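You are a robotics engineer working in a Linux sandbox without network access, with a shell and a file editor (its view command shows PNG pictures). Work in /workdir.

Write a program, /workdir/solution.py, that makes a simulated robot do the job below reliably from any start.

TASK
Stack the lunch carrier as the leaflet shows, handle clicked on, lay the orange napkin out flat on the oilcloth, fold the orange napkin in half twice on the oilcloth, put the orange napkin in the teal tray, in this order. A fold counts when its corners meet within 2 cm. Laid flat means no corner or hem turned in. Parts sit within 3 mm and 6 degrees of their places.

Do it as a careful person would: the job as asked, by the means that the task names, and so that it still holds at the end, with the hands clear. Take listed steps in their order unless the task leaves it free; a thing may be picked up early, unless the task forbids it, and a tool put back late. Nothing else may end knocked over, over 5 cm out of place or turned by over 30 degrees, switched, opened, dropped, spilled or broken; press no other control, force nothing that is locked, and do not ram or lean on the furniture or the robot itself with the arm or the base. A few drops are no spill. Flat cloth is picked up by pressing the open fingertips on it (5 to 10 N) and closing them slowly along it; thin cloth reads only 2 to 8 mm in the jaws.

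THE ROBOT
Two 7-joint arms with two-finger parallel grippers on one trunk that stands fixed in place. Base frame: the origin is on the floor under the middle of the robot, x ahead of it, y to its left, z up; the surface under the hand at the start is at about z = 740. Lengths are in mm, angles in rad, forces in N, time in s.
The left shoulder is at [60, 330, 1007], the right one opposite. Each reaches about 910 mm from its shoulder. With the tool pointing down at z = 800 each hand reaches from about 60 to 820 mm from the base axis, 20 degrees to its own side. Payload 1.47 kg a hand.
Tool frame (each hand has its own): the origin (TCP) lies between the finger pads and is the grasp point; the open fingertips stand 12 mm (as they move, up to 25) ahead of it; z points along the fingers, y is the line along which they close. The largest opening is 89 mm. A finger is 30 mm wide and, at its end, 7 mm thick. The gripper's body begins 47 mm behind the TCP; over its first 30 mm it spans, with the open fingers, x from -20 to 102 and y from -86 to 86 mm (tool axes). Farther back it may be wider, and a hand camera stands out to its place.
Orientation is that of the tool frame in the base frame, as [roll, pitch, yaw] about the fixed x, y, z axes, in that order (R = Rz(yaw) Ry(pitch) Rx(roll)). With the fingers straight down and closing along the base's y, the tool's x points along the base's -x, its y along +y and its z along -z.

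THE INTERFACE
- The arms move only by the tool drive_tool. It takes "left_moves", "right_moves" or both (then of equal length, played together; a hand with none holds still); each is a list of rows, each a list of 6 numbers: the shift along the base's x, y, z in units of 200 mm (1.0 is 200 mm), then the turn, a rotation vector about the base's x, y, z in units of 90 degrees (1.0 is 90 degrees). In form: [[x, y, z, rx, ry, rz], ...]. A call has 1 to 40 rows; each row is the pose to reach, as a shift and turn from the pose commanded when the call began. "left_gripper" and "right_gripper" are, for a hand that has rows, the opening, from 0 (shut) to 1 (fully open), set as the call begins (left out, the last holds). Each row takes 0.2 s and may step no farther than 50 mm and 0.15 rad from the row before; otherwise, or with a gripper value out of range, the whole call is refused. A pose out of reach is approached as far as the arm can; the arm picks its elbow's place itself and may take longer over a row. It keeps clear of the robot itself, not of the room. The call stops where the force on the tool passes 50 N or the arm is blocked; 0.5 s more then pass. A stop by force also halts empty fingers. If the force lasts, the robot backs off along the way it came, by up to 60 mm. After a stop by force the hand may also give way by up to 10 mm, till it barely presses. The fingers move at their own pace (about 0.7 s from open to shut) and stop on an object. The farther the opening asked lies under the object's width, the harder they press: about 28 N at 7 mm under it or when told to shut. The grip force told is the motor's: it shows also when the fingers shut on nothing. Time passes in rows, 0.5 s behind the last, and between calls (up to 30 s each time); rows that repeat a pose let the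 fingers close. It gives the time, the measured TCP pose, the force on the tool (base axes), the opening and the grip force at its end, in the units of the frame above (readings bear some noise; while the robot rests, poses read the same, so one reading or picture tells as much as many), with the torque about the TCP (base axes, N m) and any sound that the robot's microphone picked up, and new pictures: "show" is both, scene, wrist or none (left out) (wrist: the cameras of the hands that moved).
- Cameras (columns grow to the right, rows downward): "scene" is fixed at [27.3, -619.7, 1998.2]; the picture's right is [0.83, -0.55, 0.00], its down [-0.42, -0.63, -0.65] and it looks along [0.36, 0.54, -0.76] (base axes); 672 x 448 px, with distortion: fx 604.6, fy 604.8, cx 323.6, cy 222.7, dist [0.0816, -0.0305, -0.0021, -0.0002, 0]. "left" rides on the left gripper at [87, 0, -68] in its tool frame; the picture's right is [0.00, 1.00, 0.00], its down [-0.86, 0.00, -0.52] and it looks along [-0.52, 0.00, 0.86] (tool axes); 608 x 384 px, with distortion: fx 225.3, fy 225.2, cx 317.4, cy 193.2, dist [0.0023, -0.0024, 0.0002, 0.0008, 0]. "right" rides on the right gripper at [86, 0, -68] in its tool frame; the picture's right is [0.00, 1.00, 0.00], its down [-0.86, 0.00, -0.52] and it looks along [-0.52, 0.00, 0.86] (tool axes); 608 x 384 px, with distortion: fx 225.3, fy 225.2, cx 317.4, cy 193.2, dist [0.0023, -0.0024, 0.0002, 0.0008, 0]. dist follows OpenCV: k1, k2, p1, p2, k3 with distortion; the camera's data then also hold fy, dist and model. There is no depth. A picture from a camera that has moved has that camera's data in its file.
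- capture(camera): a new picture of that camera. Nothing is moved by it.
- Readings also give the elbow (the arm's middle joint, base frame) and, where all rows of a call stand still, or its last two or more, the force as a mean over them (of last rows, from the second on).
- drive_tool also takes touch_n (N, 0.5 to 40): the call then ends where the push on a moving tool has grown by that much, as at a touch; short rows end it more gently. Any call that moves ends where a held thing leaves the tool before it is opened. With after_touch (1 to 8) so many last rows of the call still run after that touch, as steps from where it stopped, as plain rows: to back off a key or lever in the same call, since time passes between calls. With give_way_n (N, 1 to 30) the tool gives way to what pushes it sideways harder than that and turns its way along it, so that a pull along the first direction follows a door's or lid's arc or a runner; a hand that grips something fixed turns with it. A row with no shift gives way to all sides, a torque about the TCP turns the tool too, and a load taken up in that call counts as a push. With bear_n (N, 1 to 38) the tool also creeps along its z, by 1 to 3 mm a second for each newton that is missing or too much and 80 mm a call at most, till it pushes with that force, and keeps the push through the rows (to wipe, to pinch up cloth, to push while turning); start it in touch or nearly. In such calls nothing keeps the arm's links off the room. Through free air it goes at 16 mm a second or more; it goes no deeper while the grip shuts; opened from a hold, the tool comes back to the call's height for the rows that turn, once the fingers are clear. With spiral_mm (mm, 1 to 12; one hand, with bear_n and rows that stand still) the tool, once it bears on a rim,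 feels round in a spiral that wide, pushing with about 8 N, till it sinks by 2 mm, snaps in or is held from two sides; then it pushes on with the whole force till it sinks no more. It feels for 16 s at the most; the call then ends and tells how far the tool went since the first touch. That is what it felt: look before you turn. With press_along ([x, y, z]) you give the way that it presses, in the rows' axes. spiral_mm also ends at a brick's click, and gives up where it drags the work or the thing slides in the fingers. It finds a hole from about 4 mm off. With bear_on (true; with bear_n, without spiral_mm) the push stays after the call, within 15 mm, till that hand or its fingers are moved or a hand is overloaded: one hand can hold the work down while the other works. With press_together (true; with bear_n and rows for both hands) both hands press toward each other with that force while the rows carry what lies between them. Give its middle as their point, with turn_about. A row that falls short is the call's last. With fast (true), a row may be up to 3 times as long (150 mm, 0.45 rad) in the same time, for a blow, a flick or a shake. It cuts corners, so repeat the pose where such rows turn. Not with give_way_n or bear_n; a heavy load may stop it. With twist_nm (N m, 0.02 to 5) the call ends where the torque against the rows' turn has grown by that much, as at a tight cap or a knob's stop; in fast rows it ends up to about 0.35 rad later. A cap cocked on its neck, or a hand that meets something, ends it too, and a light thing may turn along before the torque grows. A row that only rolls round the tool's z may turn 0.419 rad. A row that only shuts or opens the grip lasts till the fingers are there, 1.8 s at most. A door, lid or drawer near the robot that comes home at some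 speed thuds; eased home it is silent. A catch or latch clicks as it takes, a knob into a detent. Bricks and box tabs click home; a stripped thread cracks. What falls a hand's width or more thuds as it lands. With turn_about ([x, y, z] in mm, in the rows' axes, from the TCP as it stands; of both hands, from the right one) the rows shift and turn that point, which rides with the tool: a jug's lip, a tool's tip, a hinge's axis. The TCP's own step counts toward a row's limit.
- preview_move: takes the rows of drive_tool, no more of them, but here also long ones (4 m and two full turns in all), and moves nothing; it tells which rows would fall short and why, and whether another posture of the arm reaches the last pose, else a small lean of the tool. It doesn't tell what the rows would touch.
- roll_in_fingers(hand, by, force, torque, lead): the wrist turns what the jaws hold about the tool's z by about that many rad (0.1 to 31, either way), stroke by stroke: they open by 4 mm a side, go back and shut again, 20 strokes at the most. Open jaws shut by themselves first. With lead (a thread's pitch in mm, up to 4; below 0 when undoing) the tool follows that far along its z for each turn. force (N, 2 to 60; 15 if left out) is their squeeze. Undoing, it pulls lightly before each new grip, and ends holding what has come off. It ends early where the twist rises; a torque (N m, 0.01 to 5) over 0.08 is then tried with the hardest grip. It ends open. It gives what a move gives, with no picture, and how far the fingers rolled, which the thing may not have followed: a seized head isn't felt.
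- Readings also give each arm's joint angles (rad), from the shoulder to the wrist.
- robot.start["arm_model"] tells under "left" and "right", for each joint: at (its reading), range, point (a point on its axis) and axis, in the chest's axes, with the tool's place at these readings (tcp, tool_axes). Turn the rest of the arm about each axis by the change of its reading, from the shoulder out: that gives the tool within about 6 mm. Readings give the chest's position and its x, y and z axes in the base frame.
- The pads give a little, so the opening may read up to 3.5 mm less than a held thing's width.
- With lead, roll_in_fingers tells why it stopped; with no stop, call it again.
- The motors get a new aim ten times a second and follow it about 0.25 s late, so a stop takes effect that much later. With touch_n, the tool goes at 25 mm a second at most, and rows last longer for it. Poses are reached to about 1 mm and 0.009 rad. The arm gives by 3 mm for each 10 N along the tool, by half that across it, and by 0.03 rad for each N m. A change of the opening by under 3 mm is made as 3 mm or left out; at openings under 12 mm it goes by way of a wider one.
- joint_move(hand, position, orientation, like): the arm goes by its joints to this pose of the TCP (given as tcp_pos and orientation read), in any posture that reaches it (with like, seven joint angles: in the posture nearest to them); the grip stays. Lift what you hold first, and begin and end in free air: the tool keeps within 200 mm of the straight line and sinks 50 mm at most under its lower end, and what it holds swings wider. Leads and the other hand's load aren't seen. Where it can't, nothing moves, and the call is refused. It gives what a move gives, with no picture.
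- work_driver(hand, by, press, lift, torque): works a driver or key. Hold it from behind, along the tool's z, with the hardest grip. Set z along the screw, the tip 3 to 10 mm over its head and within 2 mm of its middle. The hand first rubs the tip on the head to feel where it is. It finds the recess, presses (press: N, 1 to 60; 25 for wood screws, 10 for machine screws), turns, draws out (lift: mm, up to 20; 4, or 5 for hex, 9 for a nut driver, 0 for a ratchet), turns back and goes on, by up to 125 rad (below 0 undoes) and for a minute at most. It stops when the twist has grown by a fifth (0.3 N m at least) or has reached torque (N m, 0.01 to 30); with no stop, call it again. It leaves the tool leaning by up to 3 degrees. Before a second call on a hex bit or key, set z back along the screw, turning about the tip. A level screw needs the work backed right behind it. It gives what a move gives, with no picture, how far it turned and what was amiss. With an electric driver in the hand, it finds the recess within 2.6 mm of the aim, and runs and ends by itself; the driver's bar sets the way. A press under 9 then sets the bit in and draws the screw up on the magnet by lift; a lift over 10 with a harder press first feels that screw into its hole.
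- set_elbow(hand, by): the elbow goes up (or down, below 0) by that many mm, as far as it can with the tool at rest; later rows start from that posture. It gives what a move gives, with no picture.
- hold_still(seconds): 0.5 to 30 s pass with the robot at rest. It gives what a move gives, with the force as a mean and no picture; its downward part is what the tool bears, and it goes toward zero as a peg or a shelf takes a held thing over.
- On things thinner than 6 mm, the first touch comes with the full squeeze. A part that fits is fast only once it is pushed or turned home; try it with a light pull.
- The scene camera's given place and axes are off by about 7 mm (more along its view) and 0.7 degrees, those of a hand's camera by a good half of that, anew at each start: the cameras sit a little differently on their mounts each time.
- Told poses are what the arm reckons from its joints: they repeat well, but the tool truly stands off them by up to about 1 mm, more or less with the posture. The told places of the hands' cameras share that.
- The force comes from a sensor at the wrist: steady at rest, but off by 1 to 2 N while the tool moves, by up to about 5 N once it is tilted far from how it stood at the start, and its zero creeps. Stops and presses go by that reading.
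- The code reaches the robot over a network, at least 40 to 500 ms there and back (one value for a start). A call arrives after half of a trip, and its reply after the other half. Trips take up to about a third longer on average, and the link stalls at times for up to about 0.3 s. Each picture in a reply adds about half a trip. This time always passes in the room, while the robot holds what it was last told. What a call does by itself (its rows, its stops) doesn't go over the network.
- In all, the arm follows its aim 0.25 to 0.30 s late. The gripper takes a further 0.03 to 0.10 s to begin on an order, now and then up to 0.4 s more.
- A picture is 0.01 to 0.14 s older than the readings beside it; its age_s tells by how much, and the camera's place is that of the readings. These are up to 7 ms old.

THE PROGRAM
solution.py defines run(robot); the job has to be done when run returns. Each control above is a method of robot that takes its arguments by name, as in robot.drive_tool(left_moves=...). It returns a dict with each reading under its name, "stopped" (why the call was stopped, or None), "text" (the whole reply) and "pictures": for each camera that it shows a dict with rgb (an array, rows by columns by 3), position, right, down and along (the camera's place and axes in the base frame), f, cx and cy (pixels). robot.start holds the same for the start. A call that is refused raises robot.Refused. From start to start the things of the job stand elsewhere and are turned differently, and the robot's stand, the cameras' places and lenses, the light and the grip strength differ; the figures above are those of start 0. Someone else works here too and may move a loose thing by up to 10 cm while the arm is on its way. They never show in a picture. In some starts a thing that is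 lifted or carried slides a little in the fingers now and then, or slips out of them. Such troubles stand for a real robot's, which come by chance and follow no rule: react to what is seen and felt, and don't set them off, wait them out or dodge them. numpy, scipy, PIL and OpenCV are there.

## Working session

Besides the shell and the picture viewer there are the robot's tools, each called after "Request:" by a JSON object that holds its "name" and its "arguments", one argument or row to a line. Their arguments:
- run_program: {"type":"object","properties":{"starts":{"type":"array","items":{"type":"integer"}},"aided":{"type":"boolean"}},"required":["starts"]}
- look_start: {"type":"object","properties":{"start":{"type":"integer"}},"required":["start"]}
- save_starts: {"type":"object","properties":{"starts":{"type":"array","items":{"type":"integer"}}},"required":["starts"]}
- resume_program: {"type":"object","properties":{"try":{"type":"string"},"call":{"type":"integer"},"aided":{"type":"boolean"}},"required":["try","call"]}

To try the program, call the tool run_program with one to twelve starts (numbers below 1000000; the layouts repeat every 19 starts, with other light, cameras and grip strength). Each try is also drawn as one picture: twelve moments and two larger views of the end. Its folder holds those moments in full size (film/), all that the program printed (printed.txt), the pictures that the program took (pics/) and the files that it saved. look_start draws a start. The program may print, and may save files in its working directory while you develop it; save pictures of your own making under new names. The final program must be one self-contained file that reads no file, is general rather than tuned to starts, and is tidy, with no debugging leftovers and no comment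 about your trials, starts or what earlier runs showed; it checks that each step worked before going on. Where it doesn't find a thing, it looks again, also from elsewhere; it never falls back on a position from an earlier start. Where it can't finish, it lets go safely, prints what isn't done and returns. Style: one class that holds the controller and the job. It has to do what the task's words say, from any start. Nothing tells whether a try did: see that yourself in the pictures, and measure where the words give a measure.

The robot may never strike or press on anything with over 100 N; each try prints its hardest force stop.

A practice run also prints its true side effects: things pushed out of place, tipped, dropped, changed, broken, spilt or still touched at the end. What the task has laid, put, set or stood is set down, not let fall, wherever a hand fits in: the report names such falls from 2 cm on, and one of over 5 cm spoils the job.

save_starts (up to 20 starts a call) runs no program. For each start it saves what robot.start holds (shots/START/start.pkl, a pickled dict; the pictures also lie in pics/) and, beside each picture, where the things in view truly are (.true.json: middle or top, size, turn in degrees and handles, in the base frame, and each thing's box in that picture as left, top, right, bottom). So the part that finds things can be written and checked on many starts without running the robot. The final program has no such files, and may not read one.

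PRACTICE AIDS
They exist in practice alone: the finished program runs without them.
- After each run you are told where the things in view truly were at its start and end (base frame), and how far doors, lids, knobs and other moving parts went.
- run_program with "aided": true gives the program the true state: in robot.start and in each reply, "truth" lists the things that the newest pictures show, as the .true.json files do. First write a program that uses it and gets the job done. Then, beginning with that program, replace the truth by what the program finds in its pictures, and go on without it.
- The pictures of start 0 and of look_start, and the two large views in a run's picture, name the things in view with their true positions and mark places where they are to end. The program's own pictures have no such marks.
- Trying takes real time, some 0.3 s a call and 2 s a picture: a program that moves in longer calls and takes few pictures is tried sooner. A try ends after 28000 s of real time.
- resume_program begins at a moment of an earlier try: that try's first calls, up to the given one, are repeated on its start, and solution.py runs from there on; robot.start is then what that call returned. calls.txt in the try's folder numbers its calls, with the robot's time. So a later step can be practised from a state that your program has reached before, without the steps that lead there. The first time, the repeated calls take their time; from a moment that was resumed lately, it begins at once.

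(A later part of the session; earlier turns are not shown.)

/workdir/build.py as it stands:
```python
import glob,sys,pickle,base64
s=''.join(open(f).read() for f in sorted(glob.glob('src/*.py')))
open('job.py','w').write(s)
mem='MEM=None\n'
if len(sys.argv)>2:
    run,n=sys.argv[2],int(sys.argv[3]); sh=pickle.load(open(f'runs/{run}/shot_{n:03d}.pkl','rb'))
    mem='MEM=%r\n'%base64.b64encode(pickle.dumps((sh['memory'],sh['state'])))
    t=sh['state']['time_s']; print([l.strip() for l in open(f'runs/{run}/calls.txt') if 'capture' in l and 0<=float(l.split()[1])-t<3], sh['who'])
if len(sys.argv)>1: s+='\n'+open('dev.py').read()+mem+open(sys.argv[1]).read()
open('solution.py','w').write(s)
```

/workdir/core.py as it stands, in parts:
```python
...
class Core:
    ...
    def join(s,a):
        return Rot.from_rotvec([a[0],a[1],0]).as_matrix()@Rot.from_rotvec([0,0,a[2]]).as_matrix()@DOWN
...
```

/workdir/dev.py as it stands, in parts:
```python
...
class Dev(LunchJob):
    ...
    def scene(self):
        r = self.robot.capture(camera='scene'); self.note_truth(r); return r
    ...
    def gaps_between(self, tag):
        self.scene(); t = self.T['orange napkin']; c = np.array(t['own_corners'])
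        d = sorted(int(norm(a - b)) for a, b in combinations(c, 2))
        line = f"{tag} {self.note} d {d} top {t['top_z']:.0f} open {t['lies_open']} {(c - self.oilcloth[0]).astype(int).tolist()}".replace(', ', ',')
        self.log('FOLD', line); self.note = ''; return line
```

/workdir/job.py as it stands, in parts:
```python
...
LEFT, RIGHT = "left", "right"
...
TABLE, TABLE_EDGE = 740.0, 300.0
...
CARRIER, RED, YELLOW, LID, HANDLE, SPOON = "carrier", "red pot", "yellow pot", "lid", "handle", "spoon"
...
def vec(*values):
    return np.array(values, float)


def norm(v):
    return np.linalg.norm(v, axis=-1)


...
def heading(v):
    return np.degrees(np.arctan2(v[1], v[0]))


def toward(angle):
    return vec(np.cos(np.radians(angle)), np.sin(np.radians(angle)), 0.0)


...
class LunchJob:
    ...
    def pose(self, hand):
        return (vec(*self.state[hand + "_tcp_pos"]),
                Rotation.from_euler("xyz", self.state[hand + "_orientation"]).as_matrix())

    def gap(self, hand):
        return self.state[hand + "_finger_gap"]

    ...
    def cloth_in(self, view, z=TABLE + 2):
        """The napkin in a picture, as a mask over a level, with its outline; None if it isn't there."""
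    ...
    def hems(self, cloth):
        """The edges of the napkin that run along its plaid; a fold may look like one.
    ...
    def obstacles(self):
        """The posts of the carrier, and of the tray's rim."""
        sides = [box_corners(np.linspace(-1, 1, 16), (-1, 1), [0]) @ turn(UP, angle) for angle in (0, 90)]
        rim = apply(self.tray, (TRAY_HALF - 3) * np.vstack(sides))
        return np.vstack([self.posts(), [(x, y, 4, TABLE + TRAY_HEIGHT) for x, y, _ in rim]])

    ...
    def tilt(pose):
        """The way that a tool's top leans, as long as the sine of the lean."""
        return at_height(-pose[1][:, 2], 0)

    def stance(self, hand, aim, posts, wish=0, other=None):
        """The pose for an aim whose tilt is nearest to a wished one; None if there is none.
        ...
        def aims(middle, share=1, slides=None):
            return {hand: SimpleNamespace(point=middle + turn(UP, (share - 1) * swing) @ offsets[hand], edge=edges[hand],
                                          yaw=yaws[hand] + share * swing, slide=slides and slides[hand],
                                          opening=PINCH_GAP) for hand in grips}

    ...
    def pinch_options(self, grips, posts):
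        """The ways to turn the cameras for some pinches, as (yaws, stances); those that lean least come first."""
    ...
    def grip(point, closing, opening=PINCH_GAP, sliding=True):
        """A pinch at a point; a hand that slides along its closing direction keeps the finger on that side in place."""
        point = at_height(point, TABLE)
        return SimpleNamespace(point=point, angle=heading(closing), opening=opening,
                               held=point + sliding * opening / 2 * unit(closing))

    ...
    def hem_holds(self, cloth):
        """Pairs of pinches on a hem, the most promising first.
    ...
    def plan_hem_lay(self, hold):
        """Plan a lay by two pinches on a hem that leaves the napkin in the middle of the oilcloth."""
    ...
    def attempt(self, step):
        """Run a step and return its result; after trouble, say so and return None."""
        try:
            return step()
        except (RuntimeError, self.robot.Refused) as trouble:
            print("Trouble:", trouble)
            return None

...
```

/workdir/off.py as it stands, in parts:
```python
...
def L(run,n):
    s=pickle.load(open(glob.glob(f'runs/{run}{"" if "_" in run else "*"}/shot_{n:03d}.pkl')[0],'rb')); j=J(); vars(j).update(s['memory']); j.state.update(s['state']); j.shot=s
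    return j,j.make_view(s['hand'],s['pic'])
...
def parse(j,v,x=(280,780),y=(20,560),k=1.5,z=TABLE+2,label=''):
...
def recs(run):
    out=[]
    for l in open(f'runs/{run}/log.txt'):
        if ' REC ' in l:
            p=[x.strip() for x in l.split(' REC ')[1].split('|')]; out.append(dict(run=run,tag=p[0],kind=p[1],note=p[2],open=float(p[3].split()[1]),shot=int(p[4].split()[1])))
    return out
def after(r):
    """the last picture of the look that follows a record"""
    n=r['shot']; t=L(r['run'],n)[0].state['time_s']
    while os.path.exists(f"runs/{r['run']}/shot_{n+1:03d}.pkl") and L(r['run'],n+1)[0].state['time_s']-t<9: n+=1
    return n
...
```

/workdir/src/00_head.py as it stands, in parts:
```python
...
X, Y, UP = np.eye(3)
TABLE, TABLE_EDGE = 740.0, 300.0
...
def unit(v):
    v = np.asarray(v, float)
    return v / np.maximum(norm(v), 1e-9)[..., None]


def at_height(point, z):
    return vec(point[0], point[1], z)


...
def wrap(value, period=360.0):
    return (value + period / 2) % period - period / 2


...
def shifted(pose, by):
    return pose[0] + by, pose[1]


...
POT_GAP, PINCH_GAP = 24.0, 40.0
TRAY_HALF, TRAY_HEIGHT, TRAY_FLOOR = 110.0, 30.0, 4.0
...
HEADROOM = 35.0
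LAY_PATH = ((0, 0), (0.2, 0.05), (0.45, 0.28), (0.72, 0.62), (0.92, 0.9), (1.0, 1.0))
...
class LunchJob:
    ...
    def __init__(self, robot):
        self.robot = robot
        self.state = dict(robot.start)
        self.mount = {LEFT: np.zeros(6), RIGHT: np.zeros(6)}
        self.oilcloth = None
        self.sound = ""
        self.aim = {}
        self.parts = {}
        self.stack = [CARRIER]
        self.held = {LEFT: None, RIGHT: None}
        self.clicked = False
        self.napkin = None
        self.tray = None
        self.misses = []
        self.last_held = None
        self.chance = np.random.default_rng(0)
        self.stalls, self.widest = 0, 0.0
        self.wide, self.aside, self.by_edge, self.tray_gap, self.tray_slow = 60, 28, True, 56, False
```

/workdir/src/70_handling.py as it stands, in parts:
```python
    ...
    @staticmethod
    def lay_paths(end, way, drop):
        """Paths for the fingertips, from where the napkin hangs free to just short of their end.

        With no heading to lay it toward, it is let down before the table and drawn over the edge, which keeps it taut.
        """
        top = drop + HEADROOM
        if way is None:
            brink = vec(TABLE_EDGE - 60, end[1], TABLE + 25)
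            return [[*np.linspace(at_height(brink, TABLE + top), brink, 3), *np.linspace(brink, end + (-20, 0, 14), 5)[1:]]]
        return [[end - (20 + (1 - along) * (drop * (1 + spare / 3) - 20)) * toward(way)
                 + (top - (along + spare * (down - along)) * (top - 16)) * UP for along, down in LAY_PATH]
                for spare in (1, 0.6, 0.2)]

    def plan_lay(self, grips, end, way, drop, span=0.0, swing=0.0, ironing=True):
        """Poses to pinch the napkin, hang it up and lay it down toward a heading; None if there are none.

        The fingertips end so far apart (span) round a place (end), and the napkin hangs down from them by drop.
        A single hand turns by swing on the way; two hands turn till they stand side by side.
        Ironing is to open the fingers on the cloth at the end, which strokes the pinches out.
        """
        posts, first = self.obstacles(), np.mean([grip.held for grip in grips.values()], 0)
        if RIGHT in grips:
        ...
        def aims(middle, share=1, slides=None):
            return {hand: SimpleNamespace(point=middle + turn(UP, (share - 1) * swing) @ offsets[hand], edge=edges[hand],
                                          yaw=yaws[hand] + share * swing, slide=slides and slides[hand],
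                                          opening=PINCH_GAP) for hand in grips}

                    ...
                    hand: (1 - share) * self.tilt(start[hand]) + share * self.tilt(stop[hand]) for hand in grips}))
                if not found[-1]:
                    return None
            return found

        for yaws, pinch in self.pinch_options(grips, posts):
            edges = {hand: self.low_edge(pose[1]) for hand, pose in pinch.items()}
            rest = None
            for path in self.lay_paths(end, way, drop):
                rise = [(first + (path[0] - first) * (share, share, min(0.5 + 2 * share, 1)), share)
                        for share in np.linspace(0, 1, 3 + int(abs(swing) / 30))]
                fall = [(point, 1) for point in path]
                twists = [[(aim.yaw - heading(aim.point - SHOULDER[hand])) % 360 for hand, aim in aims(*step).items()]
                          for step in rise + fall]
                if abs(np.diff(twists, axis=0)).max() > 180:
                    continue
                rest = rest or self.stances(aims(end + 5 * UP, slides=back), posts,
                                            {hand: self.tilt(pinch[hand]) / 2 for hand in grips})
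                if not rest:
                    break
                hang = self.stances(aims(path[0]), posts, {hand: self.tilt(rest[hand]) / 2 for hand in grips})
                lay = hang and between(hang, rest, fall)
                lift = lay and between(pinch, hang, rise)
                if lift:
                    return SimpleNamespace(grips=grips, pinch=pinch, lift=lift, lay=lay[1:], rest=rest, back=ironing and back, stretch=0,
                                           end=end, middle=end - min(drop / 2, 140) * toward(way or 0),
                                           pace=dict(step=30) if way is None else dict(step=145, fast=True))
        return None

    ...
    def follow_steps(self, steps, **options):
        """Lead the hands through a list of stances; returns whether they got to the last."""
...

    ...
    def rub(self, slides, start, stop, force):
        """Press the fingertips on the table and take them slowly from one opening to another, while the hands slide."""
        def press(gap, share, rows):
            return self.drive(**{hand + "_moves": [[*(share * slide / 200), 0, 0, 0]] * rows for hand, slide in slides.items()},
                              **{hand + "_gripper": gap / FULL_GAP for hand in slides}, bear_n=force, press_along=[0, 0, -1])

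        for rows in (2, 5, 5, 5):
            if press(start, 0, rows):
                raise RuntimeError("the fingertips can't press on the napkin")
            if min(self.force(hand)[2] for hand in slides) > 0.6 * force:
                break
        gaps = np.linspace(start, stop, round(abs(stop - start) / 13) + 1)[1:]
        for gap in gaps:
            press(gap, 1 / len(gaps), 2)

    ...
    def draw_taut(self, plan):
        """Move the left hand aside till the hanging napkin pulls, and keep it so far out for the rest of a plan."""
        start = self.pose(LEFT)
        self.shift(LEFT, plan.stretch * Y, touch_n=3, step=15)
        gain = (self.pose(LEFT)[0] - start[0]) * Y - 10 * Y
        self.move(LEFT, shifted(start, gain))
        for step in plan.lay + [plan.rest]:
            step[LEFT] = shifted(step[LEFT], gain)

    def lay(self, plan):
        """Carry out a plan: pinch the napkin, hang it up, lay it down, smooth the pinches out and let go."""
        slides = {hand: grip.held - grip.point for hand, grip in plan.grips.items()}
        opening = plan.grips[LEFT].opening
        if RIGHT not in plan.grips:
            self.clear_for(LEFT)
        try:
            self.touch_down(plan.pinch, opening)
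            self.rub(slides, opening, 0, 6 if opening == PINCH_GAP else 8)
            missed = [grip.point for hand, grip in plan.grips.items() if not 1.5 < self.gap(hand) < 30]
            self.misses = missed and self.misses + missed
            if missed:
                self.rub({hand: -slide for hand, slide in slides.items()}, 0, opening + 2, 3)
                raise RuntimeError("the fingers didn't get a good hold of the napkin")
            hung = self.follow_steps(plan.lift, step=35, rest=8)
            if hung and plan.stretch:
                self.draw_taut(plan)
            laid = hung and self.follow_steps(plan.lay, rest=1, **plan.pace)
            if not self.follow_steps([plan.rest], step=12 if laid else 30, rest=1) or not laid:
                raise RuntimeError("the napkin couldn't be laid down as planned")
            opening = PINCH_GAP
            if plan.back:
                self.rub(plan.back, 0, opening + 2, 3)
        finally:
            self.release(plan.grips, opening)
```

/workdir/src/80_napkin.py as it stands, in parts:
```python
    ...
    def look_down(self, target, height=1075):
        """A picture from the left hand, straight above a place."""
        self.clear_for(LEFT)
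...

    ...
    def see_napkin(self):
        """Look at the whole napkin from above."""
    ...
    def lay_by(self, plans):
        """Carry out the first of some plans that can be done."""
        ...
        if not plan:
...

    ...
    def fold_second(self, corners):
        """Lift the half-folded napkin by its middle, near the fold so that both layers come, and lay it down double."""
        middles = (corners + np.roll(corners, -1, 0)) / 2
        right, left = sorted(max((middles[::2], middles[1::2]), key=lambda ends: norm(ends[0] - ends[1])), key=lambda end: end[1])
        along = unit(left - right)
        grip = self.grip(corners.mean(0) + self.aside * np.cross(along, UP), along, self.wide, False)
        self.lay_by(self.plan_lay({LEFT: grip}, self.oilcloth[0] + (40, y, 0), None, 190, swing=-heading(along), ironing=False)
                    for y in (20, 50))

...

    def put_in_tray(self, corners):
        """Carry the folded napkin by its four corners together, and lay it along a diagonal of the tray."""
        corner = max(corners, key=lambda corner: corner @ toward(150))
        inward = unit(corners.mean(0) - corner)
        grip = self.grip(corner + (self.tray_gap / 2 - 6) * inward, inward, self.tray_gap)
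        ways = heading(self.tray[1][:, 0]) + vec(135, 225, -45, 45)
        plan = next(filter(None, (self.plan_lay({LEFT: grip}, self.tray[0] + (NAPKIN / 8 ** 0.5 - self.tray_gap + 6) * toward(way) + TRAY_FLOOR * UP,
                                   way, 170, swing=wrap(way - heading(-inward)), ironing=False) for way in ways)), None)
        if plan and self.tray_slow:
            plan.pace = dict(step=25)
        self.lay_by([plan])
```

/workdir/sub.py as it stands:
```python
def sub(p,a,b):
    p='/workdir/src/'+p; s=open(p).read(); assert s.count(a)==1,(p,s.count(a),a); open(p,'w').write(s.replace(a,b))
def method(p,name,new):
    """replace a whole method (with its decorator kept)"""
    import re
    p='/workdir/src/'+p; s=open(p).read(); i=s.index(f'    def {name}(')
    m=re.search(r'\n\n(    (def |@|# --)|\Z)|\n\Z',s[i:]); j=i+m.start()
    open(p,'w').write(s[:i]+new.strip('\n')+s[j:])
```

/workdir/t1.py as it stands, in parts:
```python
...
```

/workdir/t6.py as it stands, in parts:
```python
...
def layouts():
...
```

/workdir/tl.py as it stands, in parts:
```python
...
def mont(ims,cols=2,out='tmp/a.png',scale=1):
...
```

View /workdir/tmp/a.png

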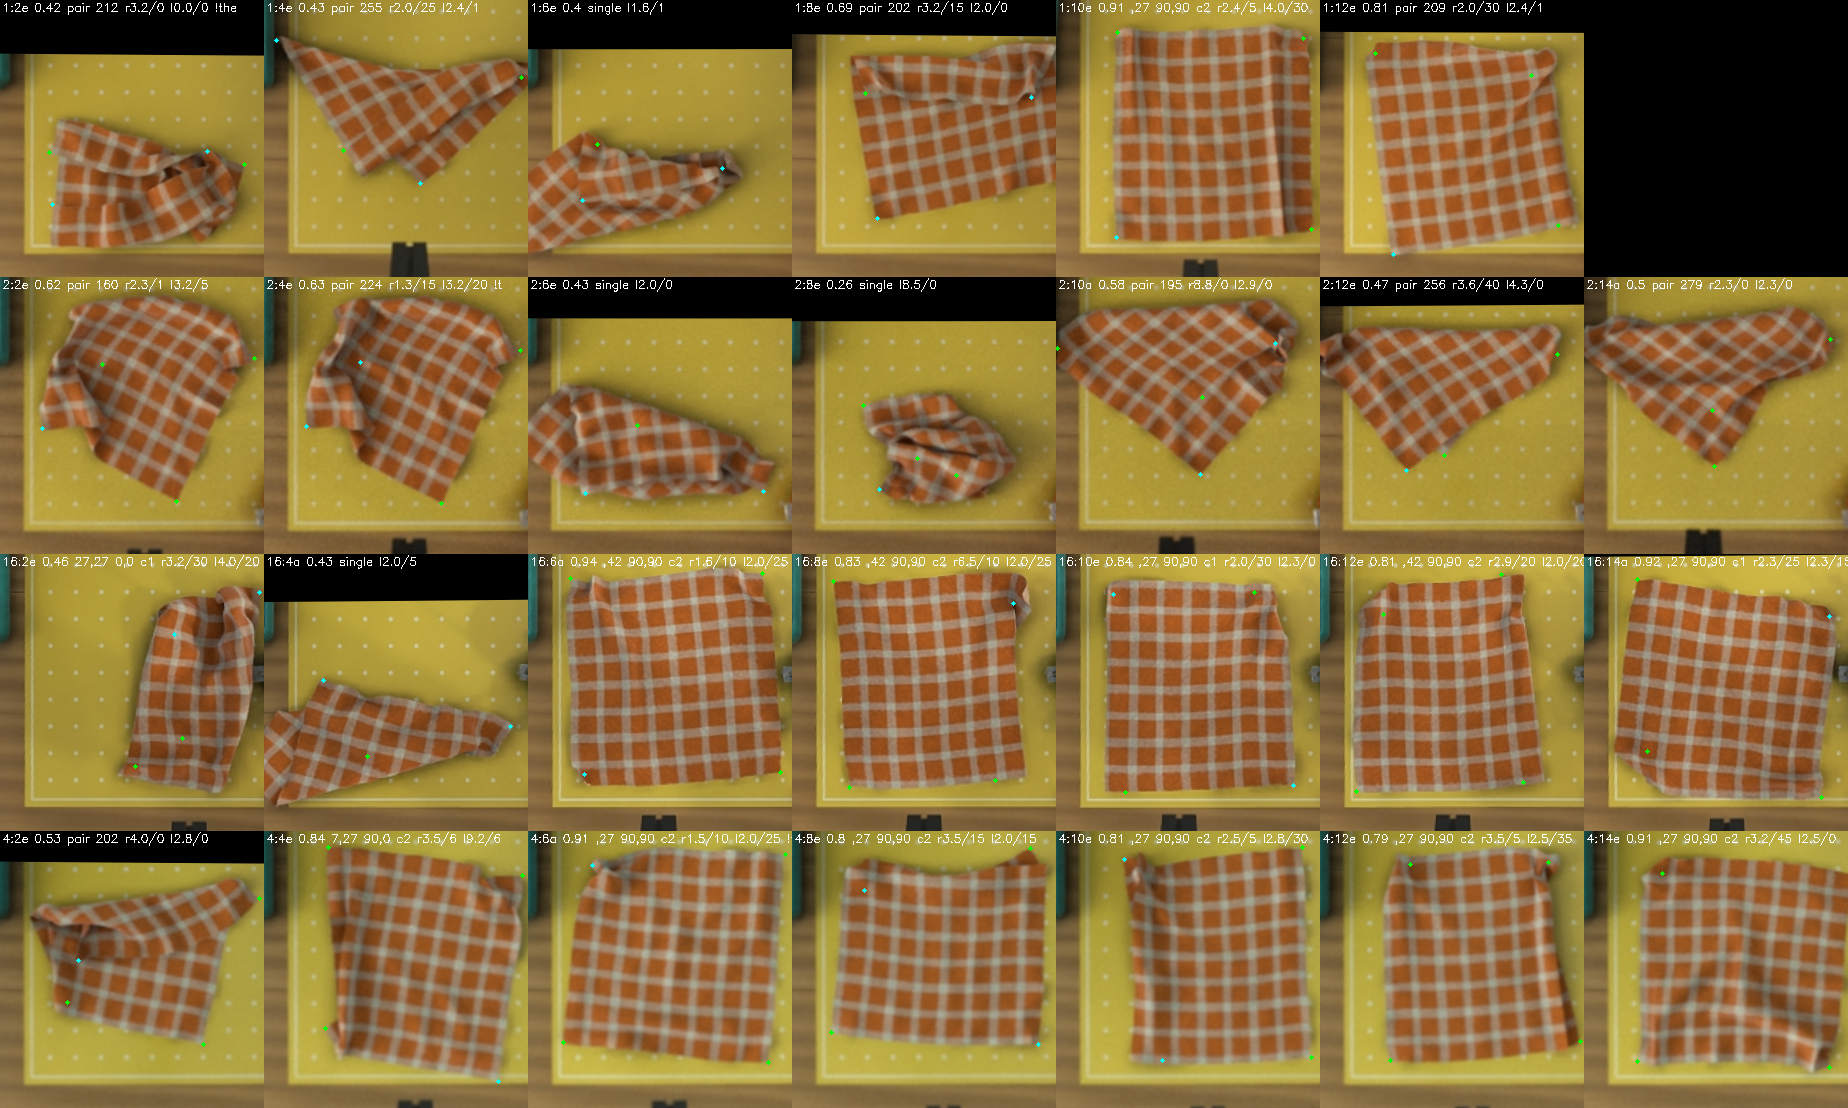

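```bash
cd /workdir; cat > t8.py <<'E'
from off import *
import sys,time
ims=[]
for run,idx in (('037_start2',range(1,15)),('037_start1',range(0,7))):
  for i in idx:
    r=recs(run)[i]; j,v=L(run,after(r)); c=j.cloth_in(v); O=j.oilcloth[0]
    hs=j.hems(c); holds=j.hem_holds(c)
    ims.append(parse(j,v,x=(O[0]-240,O[0]+170),y=(O[1]-170,O[1]+240),k=1.3,label=f'{run[9:]}:{r["tag"]} st{j.stalls}'))
    print(run[9:],r['tag'],[(int(h.marks[-1]),round(h.true,1),int(heading(h.along)),sum(h.corners)) for h in hs],[(int(h.merit),h.kind) for h in holds[:1]])
mont(ims,7)
E
python t8.py
```

```text
2 2e [(117, np.float64(0.3), 65, 0), (140, np.float64(0.8), -117, 1), (229, np.float64(0.8), -27, 1)] [(374, 'hem+1 230/0.8 27,27 90,90 c1')]
2 3e [(119, np.float64(0.6), 64, 0), (143, np.float64(0.8), -117, 1), (226, np.float64(0.9), -27, 1)] [(380, 'hem+1 227/0.9 27,27 90,90 c1')]
2 4e [(126, np.float64(0.6), 61, 1), (144, np.float64(0.8), -116, 1), (260, np.float64(0.7), -26, 2), (87, np.float64(0.4), -176, 0)] [(446, 'hem+1 261/0.7 27,27 90,90 c2')]
2 5e [(130, np.float64(0.3), 155, 1), (239, np.float64(1.0), -116, 2), (232, np.float64(0.8), -22, 1)] [(392, 'hem-1 239/1.0 27,27 90,90 c2')]
2 6e [(205, np.float64(0.2), 90, 0), (120, np.float64(1.0), 135, 1), (117, np.float64(1.0), -124, 1)] [(182, 'hem+1 205/0.2 27,27 0,90 c0')]
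2 7e [(109, np.float64(0.4), 50, 0), (110, np.float64(0.7), 124, 0)] []
2 8e [(96, np.float64(0.4), -123, 0), (131, np.float64(0.6), 103, 0)] []
2 9a [(237, np.float64(0.7), 63, 0)] [(286, 'hem+1 237/0.7 27,27 90,90 c0')]
2 10a [(271, 1, -128, 1), (195, np.float64(0.8), -38, 1)] [(377, 'hem-1 271/1.0 27,27 90,90 c1')]
2 11a [(289, np.float64(0.1), 107, 1), (247, np.float64(0.9), -152, 1), (299, 1, -65, 2), (110, np.float64(0.7), 24, 2)] [(469, 'hem-1 300/1.0 27,27 90,90 c2')]
2 12e [(234, np.float64(0.8), -140, 1), (261, np.float64(0.7), -55, 1)] [(325, 'hem-1 234/0.8 27,27 90,90 c1')]
2 13a [(150, np.float64(0.3), 57, 0), (113, np.float64(0.7), 119, 0)] [(49, 'hem+1 150/0.3 27,27 0,0 c0')]
2 14a [(72, np.float64(0.5), 51, 0), (282, np.float64(0.7), -128, 1), (138, np.float64(0.8), -36, 1)] [(333, 'hem-1 282/0.7 27,27 90,90 c1')]
2 15a [(239, np.float64(1.0), -132, 1), (277, np.float64(1.0), -46, 1)] [(368, 'hem-1 277/1.0 27,27 90,90 c1')]
1 1a [(261, np.float64(0.3), -74, 0)] [(200, 'hem-1 261/0.3 27,27 90,90 c0')]
1 2e [(217, np.float64(0.4), -77, 0)] [(151, 'hem-1 218/0.4 42,27 0,90 c0')]
1 3e [(129, np.float64(0.9), 125, 1), (243, np.float64(0.8), -147, 0), (217, np.float64(0.7), -50, 1), (91, np.float64(0.8), 34, 2)] [(282, 'hem-1 243/0.8 27,27 90,90 c0')]
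1 4e [(234, np.float64(0.8), -148, 0), (238, np.float64(0.7), -46, 0)] [(278, 'hem-1 235/0.8 27,27 90,90 c0')]
1 5e [(134, np.float64(0.6), 102, 0), (186, np.float64(0.8), -155, 1), (176, np.float64(0.7), -75, 1)] [(225, 'hem-1 187/0.8 27,27 90,0 c1')]
1 6e [(187, np.float64(0.8), 131, 1), (97, np.float64(0.8), -135, 1)] [(304, 'hem+1 188/0.8 27,27 90,0 c1')]
1 7a [(202, np.float64(1.0), -142, 1), (274, np.float64(0.7), -54, 1)] [(337, 'hem-1 274/0.7 27,27 90,90 c1')]
```

View /workdir/tmp/a.png

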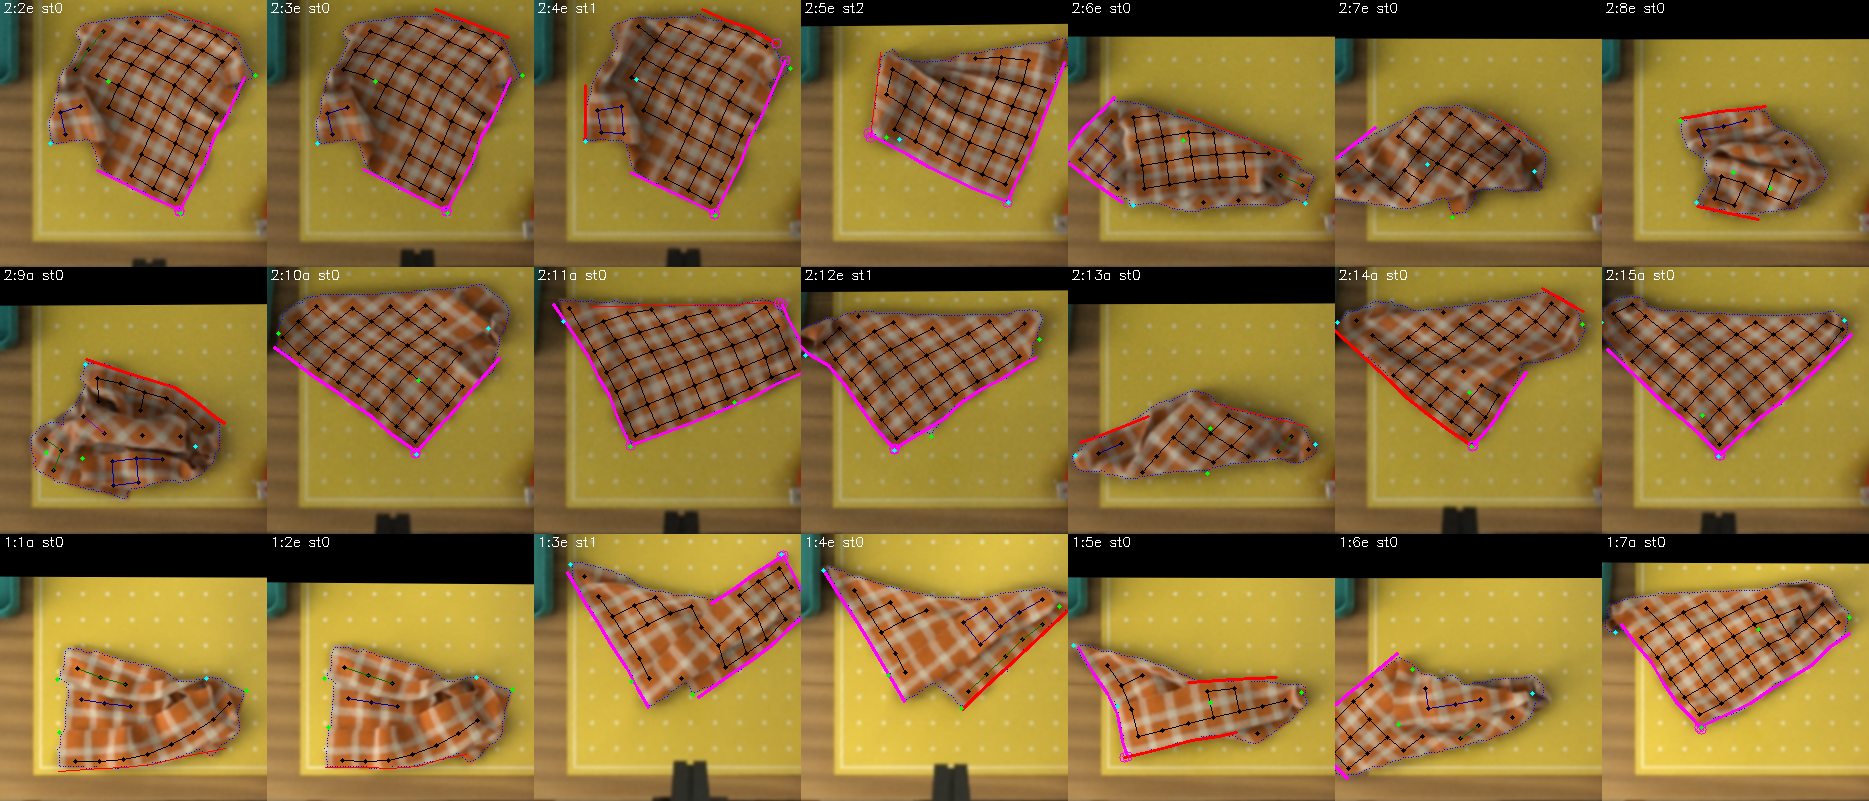

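```bash
cd /workdir; cat > t8.py <<'E'
from off import *
import sys,time,collections
for run,idx in (('037_start2',(1,4,9,10,11,14)),('037_start1',(2,3,6))):
  for i in idx:
    r=recs(run)[i]; j,v=L(run,after(r)); c=j.cloth_in(v); O=j.oilcloth[0]
    if i==idx[0]: print(run,O,{k:p[0] for k,p in j.parts.items()},j.tray[0],heading(j.parts[CARRIER][1][:,0]))
    holds=j.hem_holds(c)
    for pots in (1,0):
        if not pots: j.parts={CARRIER:j.parts[CARRIER]}
        t=time.time(); res=collections.Counter(); first=None
        for h in holds[:30]:
            if not j.pinch_options({RIGHT:h.grips[RIGHT]},j.obstacles()): res['R']+=1
            elif not j.pinch_options(h.grips,j.obstacles()): res['pinch']+=1
            elif j.plan_hem_lay(h): res['ok']+=1; first=h.kind; break
            else: res['plan']+=1
        print(run[9:],r['tag'],pots,dict(res),first,'%.1fs'%(time.time()-t))
E
python t8.py; cat t7.py
```

```text
037_start2 [540.14 319.49 740.  ] {'carrier': array([544.,  35., 740.]), 'red pot': array([380., 101., 740.]), 'yellow pot': array([699.,  37., 740.])} [691. 638. 740.] 86.0
2 2e 1 {'plan': 6, 'R': 16, 'pinch': 3} None 1.9s
2 2e 0 {'plan': 6, 'R': 16, 'pinch': 3} None 1.7s
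2 5e 1 {'plan': 12, 'R': 4, 'pinch': 5, 'ok': 1} hem-1 239/1.0 27,27 0,0 c2 8.3s
2 5e 0 {'plan': 5, 'R': 2, 'ok': 1} hem-1 239/1.0 27,27 0,90 c2 2.8s
2 10a 1 {'R': 16, 'pinch': 7, 'plan': 7} None 3.3s
2 10a 0 {'R': 11, 'pinch': 6, 'plan': 1, 'ok': 1} hem-1 271/1.0 42,27 0,0 c1 1.0s
2 11a 1 {'R': 25, 'plan': 5} None 2.1s
2 11a 0 {'R': 25, 'plan': 5} None 1.9s
2 12e 1 {'R': 16, 'plan': 9, 'pinch': 5} None 3.9s
2 12e 0 {'R': 16, 'plan': 9, 'pinch': 5} None 3.7s
2 15a 1 {'R': 23, 'plan': 4, 'pinch': 3} None 1.3s
2 15a 0 {'R': 23, 'plan': 4, 'pinch': 3} None 1.3s
037_start1 [539.43 320.18 740.  ] {'carrier': array([545.,  29., 740.]), 'red pot': array([378.,  47., 740.]), 'yellow pot': array([700.,  17., 740.])} [689. 640. 740.] 87.0
1 3e 1 {'R': 22, 'plan': 8} None 2.5s
1 3e 0 {'R': 22, 'plan': 8} None 2.4s
1 4e 1 {'R': 17, 'pinch': 1, 'plan': 12} None 4.6s
1 4e 0 {'R': 17, 'pinch': 1, 'plan': 12} None 4.4s
1 7a 1 {'plan': 15, 'R': 13, 'pinch': 2} None 3.9s
1 7a 0 {'plan': 15, 'R': 13, 'pinch': 2} None 3.8s
from t1 import *
for k,j in layouts():
    O=j.oilcloth[0]; out=[]
    j.lay=lambda p: out.append(p)
    t=time.time()
    if k not in (0,1,6,7,8,9,11,12,13,16): continue
    for ang in (0,):
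        g=grid(np.arange(8)*38.8-135.8+5,np.arange(8)*38.8-135.8+5,0)@turn(UP,ang).T+j.beside_carrier(-20,205,(0,28))
        j.fold_first(SimpleNamespace(middles=g,margins=vec(13.8,13.8,24,24))); p=out[-1]
        s=f'{k} f1 {desc(j,p)} {(p.end-O)[:2].astype(int)}'
        c=p.end-57*X+vec((-78,-155,0),(78,-155,0),(78,155,0),(-78,155,0))
        try: j.fold_second(c); s+=' f2 '+desc(j,out[-1])
        except RuntimeError as e: s+=str(e)
        c=out[-1].end-63*X+vec((-78,-78,0),(78,-78,0),(78,78,0),(-78,78,0))@turn(UP,28).T
        j.put_in_tray(c); s+=' T '+desc(j,out[-1])+str((out[-1].end-j.tray[0]).astype(int))
        print(s.replace('  ',' '),'%.1fs'%(time.time()-t))
```

```bash
cd /workdir; cat t1.py | head -40; cat > t9.py <<'E'
from t1 import *
seen=set(); ims=[]
for k,j in layouts():
    O=j.oilcloth[0]; C=j.parts[CARRIER]; print(k,O[:2].round(),(C[0]-O)[:2].round(),round(heading(C[1][:,0])),end=' | ')
    if k not in (1,2,6,7,8,9,13,16): continue
    posts=j.obstacles(); a=np.full((420,440,3),255,np.uint8)
    P=lambda p:(int(O[1]+220-p[1]),int(730-p[0]))
    cv2.rectangle(a,P(O+(200,190,0)),P(O-(200,190,0)),(0,200,255),1)
    for p in posts: cv2.circle(a,P(p),int(p[2]),(0,0,0),1)
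    for x in range(330,720,30):
        for y in range(-190,160,30):
            p=vec(x,O[1]+y,TABLE)
            for ang in (0,45,90,135):
                o=j.pinch_options({RIGHT:j.grip(p,toward(ang),sliding=False)},posts)
                if o:
                    t=norm(j.tilt(o[0][1][RIGHT])); cv2.line(a,P(p-10*toward(ang)),P(p+10*toward(ang)),(0,160,0) if t<0.3 else (0,140,255) if t<0.52 else (0,0,255),1)
    cv2.putText(a,str(k),(3,15),0,0.5,(0,0,0)); ims.append(a)
mont(ims,4)
E
time python t9.py
```

```text
from t6 import *
import time
def Lx(r,n):
    j,v=L(r,n); j.stalls=0; j.widest=0; j.last_held=None; j.misses=[]; return j,v
def desc(j,p):
    f=lambda st:'/'.join(f"{h[0]}{np.degrees(np.arcsin(norm(j.tilt(q)))):.0f}" for h,q in sorted(st.items()))
    mid=lambda st:np.mean([q[0] for q in st.values()],0)-j.oilcloth[0]
    return f"pinch {f(p.pinch)} hang {f(p.lift[-1])} {mid(p.lift[-1]).astype(int)} rest {f(p.rest)} {mid(p.rest).astype(int)}"
if __name__=='__main__':
  for r in sys.argv[1:]:
    for n in shots(r,'see_napkin'):
        j,v=Lx(r,n); c=j.cloth_in(v)
        if not c or not c.whole: continue
        t=time.time(); s=j.sheet(c); p=next(filter(None,j.spreading_plans(c)),None)
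        print(r[9:],n,int(c.mask.sum()*400/310**2),s and round(s.flaw,1),'%.1fs'%(time.time()-t),j.kind,p and desc(j,p))
0 [540. 270.] [   7. -249.] 179 | 1 [540. 320.] [   5. -291.] 87 | 2 [540. 320.] [   4. -285.] 86 | 3 [540. 320.] [  13. -294.] 86 | 4 [540. 320.] [   7. -289.] 84 | 5 [540. 320.] [   8. -300.] 90 | 6 [540. 270.] [   8. -283.] 92 | 7 [540. 220.] [   8. -300.] 90 | 8 [590. 220.] [   8. -300.] 90 | 9 [540. 320.] [   8. -271.] 95 | 10 [540. 320.] [  16. -294.] 92 | 11 [540. 220.] [   8. -258.] 87 | 12 [540. 320.] [  11. -297.] -89 | 13 [540. 270.] [   9. -266.] 86 | 14 [540. 320.] [   4. -284.] 92 | 15 [540. 220.] [   8. -300.] 90 | 16 [540. 220.] [  15. -224.] -88 | 17 [540. 270.] [   8. -300.] 90 | 18 [540. 320.] [  13. -285.] 94 | 
real	0m15.058s
user	0m15.148s
sys	0m0.078s
```

View /workdir/tmp/a.png

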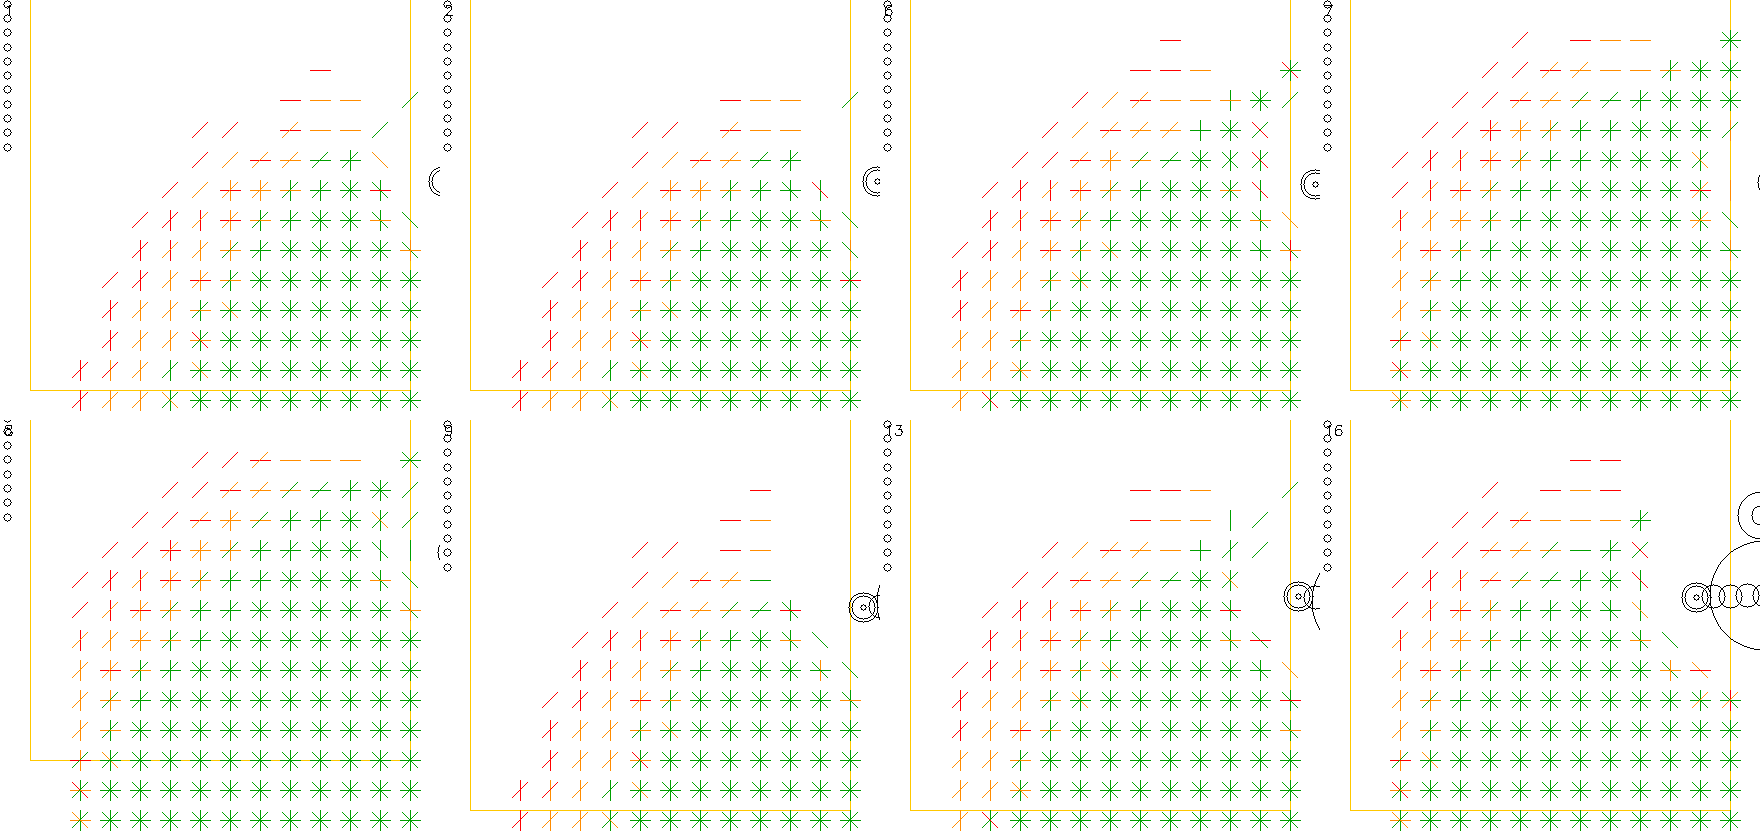

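```bash
cd /workdir; cat > t8.py <<'E'
from off import *
import sys,time,collections,traceback
for run,idx in (('037_start2',(1,4,9,10,11,14)),('037_start1',(2,3,6))):
  for i in idx:
    r=recs(run)[i]; j,v=L(run,after(r)); c=j.cloth_in(v); O=j.oilcloth[0]
    holds=j.hem_holds(c); j.parts={CARRIER:j.parts[CARRIER]}
    st=j.stances; fails=[]
    def stances(aims,posts,wishes):
        x=st(aims,posts,wishes)
        if not x and len(aims)>1:
            al={h:bool(j.stance(h,a,posts,wishes[h])) for h,a in aims.items()}
            if traceback.extract_stack()[-2].name!='pinch_options': fails.append((''.join(h[0] for h,o in al.items() if not o) or 'apart',tuple((aims[RIGHT].point-O).astype(int).tolist()),int(aims[RIGHT].yaw%360),int(aims[LEFT].yaw%360)))
        return x
    j.stances=stances; n=0
    for h in holds[:30]:
        if j.pinch_options(h.grips,j.obstacles()):
            fails.clear(); ok=j.plan_hem_lay(h); print(run[9:],r['tag'],h.kind,bool(ok),fails[:3]); n+=1
            if n>1: break
E
python t8.py
```

```text
2 2e hem+1 230/0.8 27,27 90,90 c1 False [('rl', (122, -101, 5), 357, 1), ('r', (122, -101, 5), 357, 181), ('rl', (112, -81, 5), 357, 1)]
2 2e hem+1 230/0.8 27,42 90,90 c1 False [('r', (122, -101, 5), 357, 180), ('rl', (112, -81, 5), 357, 0), ('r', (112, -81, 5), 357, 180)]
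2 5e hem-1 239/1.0 27,27 90,90 c2 False [('apart', (-162, -68, 5), 184, 178), ('apart', (-162, -68, 5), 4, 178), ('l', (-162, -68, 5), 184, 358)]
2 5e hem+1 233/0.8 27,27 90,90 c1 False [('rl', (122, -101, 5), 357, 1), ('r', (122, -101, 5), 357, 181), ('rl', (112, -81, 5), 357, 1)]
2 10a hem-1 271/1.0 70,27 90,0 c1 False [('r', (281, -101, 355), 256, 348), ('r', (239, -101, 355), 256, 348), ('r', (196, -101, 355), 256, 348)]
2 10a hem-1 271/1.0 42,27 0,0 c1 True [('r', (235, -101, 307), 269, 269), ('r', (199, -101, 307), 269, 269)]
2 11a hem-1 300/1.0 27,70 90,90 c1 False [('apart', (-162, -52, 5), 184, 178), ('apart', (-162, -52, 5), 4, 178), ('apart', (-172, -32, 5), 184, 178)]
2 11a hem-1 300/1.0 42,70 90,90 c1 False [('apart', (-162, -37, 5), 184, 178), ('apart', (-162, -37, 5), 4, 178), ('apart', (-172, -17, 5), 184, 178)]
2 12e hem-1 261/0.7 27,27 90,90 c1 False [('apart', (-162, -57, 5), 178, 178), ('apart', (-162, -57, 5), 358, 178), ('apart', (-172, -37, 5), 178, 178)]
2 12e hem-1 261/0.7 27,42 90,90 c1 False [('apart', (-162, -42, 5), 178, 178), ('apart', (-162, -42, 5), 358, 178), ('apart', (-172, -22, 5), 178, 178)]
2 15a hem-1 277/1.0 27,70 90,90 c1 False [('apart', (-162, -29, 5), 184, 181), ('apart', (-172, -9, 5), 184, 181)]
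2 15a hem-1 277/1.0 42,70 90,90 c1 False [('apart', (-162, -18, 5), 184, 182), ('apart', (-172, 1, 5), 184, 182)]
1 3e hem-1 243/0.8 27,27 90,0 c0 False [('r', (281, -83, 355), 257, 349), ('r', (239, -83, 355), 257, 349), ('r', (196, -83, 355), 257, 349)]
1 3e hem-1 243/0.8 27,42 90,0 c0 False [('r', (281, -76, 355), 255, 348), ('r', (239, -76, 355), 255, 348), ('r', (196, -76, 355), 255, 348)]
1 4e hem-1 239/0.7 27,27 90,90 c0 False [('apart', (-162, -71, 5), 180, 179), ('apart', (-172, -54, 5), 180, 179)]
1 4e hem-1 235/0.8 42,27 90,0 c0 False [('r', (281, -71, 355), 256, 347), ('r', (239, -71, 355), 256, 347), ('r', (196, -71, 355), 256, 347)]
1 7a hem-1 274/0.7 27,27 90,90 c1 False [('r', (276, -73, 363), 187, 173), ('r', (232, -73, 363), 187, 173), ('r', (188, -73, 363), 187, 173)]
1 7a hem-1 274/0.7 27,42 90,90 c1 False [('r', (287, -58, 372), 189, 173), ('r', (242, -58, 372), 189, 173), ('r', (197, -58, 372), 189, 173)]
```

```bash
cd /workdir; cp -r src bak/src_038; cat > e1.py <<'E'
from sub import *
method('70_handling.py','lay_paths','''
    def lay_paths(end, way, drop, lip):
        """Paths for the fingertips, from where the napkin hangs free to just short of their end.

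        With no heading to lay it toward, it is let down before the table and drawn over the edge, which keeps it taut.
        They stay high enough for a lip of cloth that hangs ahead of them.
        """
        top, low = drop + HEADROOM, 14 + lip
        if way is None:
            brink = vec(TABLE_EDGE - 60, end[1], TABLE + max(low, 25))
            return [[*np.linspace(at_height(brink, TABLE + top), brink, 3), *np.linspace(brink, end + (-20, 0, low), 5)[1:]]]
        return [[end - (20 + (1 - along) * (drop * (1 + spare / 3) - 20)) * toward(way)
                 + (top - (along + spare * (down - along)) * (top - low)) * UP for along, down in LAY_PATH]
                for spare in (1, 0.6, 0.2)]
''')
sub('70_handling.py','span=0.0, swing=0.0, ironing=True):','span=0.0, swing=0.0, ironing=True, lip=0.0):')
sub('70_handling.py','opening=PINCH_GAP) for hand in grips}','opening=grips[hand].opening if ironing else PINCH_GAP) for hand in grips}')
sub('70_handling.py','self.lay_paths(end, way, drop):','self.lay_paths(end, way, drop, lip):')
sub('70_handling.py','''                    return SimpleNamespace(grips=grips, pinch=pinch, lift=lift, lay=lay[1:], rest=rest, back=ironing and back, stretch=0,
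''','''                    brush = {hand: shifted(pose, 4 * UP - (20 + self.brush * lip) * toward(way or 0)) for hand, pose in rest.items()}
                    return SimpleNamespace(grips=grips, pinch=pinch, lift=lift, lay=lay[1:], landing=[brush, rest], back=ironing and back, stretch=0,
''')
sub('70_handling.py','plan.lay + [plan.rest]:','plan.lay + plan.landing:')
sub('70_handling.py','self.follow_steps([plan.rest], step=12','self.follow_steps(plan.landing, step=12')
sub('70_handling.py','''            opening = PINCH_GAP
            if plan.back:
                self.rub(plan.back, 0, opening + 2, 3)
''','''            if plan.back:
                self.rub(plan.back, 0, opening + 2, 3)
            else:
                opening = PINCH_GAP
''')
sub('70_handling.py','if not 1.5 < self.gap(hand) < 30','if not 1.1 < self.gap(hand) < 30')
sub('70_handling.py','''        gaps = np.linspace(start, stop, round(abs(stop - start) / 13) + 1)[1:]
''','''        way = max(abs(stop - start), *map(norm, slides.values()))
        gaps = np.linspace(start, stop, max(round(way / 13), 1) + 1)[1:]
''')
sub('00_head.py','self.wide, self.aside, self.by_edge, self.tray_gap, self.tray_slow = 60, 28, True, 56, False',
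 'self.wide, self.aside, self.ahead, self.brush, self.deep, self.flip = 60, 28, 0, 0.7, 45, False\n        self.tray_gap, self.tray_inset, self.tray_corner = 50, 8, False')
sub('80_napkin.py','corners.mean(0) + self.aside * np.cross(along, UP), along','corners.mean(0) + self.aside * np.cross(along, UP) + self.ahead * along, along')
method('80_napkin.py','put_in_tray','''
    def put_in_tray(self, corners):
        """Carry the folded napkin by its last fold, where a pinch takes all of its layers, and lay it in the tray."""
        fold = max((corners + np.roll(corners, -1, 0)) / 2, key=lambda middle: middle[0])
        if self.tray_corner:
            fold = max(corners, key=lambda corner: corner @ toward(-45))
        inward = unit(corners.mean(0) - fold)
        grip = self.grip(fold + (self.tray_gap / 2 + self.tray_inset) * inward, inward, self.tray_gap)
        ways = sorted(heading(self.tray[1][:, 0]) + np.arange(0, 360, 90) + 45 * self.tray_corner, key=lambda way: abs(wrap(way - 30)))
        plan = next(filter(None, (self.plan_lay({LEFT: grip}, self.tray[0] + (norm(grip.held - corners.mean(0)) + 5) * toward(way) + TRAY_FLOOR * UP,
                                   way, 150, swing=wrap(way - heading(-inward)), ironing=self.tray_inset > 0, lip=10) for way in ways)), None)
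        if plan:
            plan.pace = dict(step=25)
        self.lay_by([plan])
''')
E
python e1.py; cat > x_f2.py <<'E'
def run(robot):
    j=Dev(robot)
    for k,v in dict(brush=0.7,deep=45,flip=False,wide=60,aside=28,**VAR).items(): setattr(j,k,v)
    fs=j.follow_steps
    def corners(tag):
        j.scene(); c=np.array(j.T['orange napkin']['own_corners']); print(tag,(c-c.mean(0)).round().astype(int).tolist(),(c.mean(0)-j.pose(LEFT)[0]).round())
    def follow(steps,**o):
        r=fs(steps,**o)
        if o.get('rest')==8 or o.get('step')==12: corners('hang' if o.get('rest')==8 else 'down')
        return r
    j.follow_steps=follow
    c=j.see_napkin(); corners('before'); j.attempt(lambda:j.fold_second(j.corners(c))); print(j.gaps_between('f2'))
    c=j.see_napkin(); j.attempt(lambda:j.put_in_tray(j.corners(c))); print(j.gaps_between('tray')); j.look_down(j.tray[0],1050)
VAR=dict(ahead=0,tray_gap=50,tray_inset=8,tray_corner=False)
E
python build.py x_f2.py 029_start6 2
```

```text
['221 366.2 s capture'] see_napkin/look_down/look_at
```

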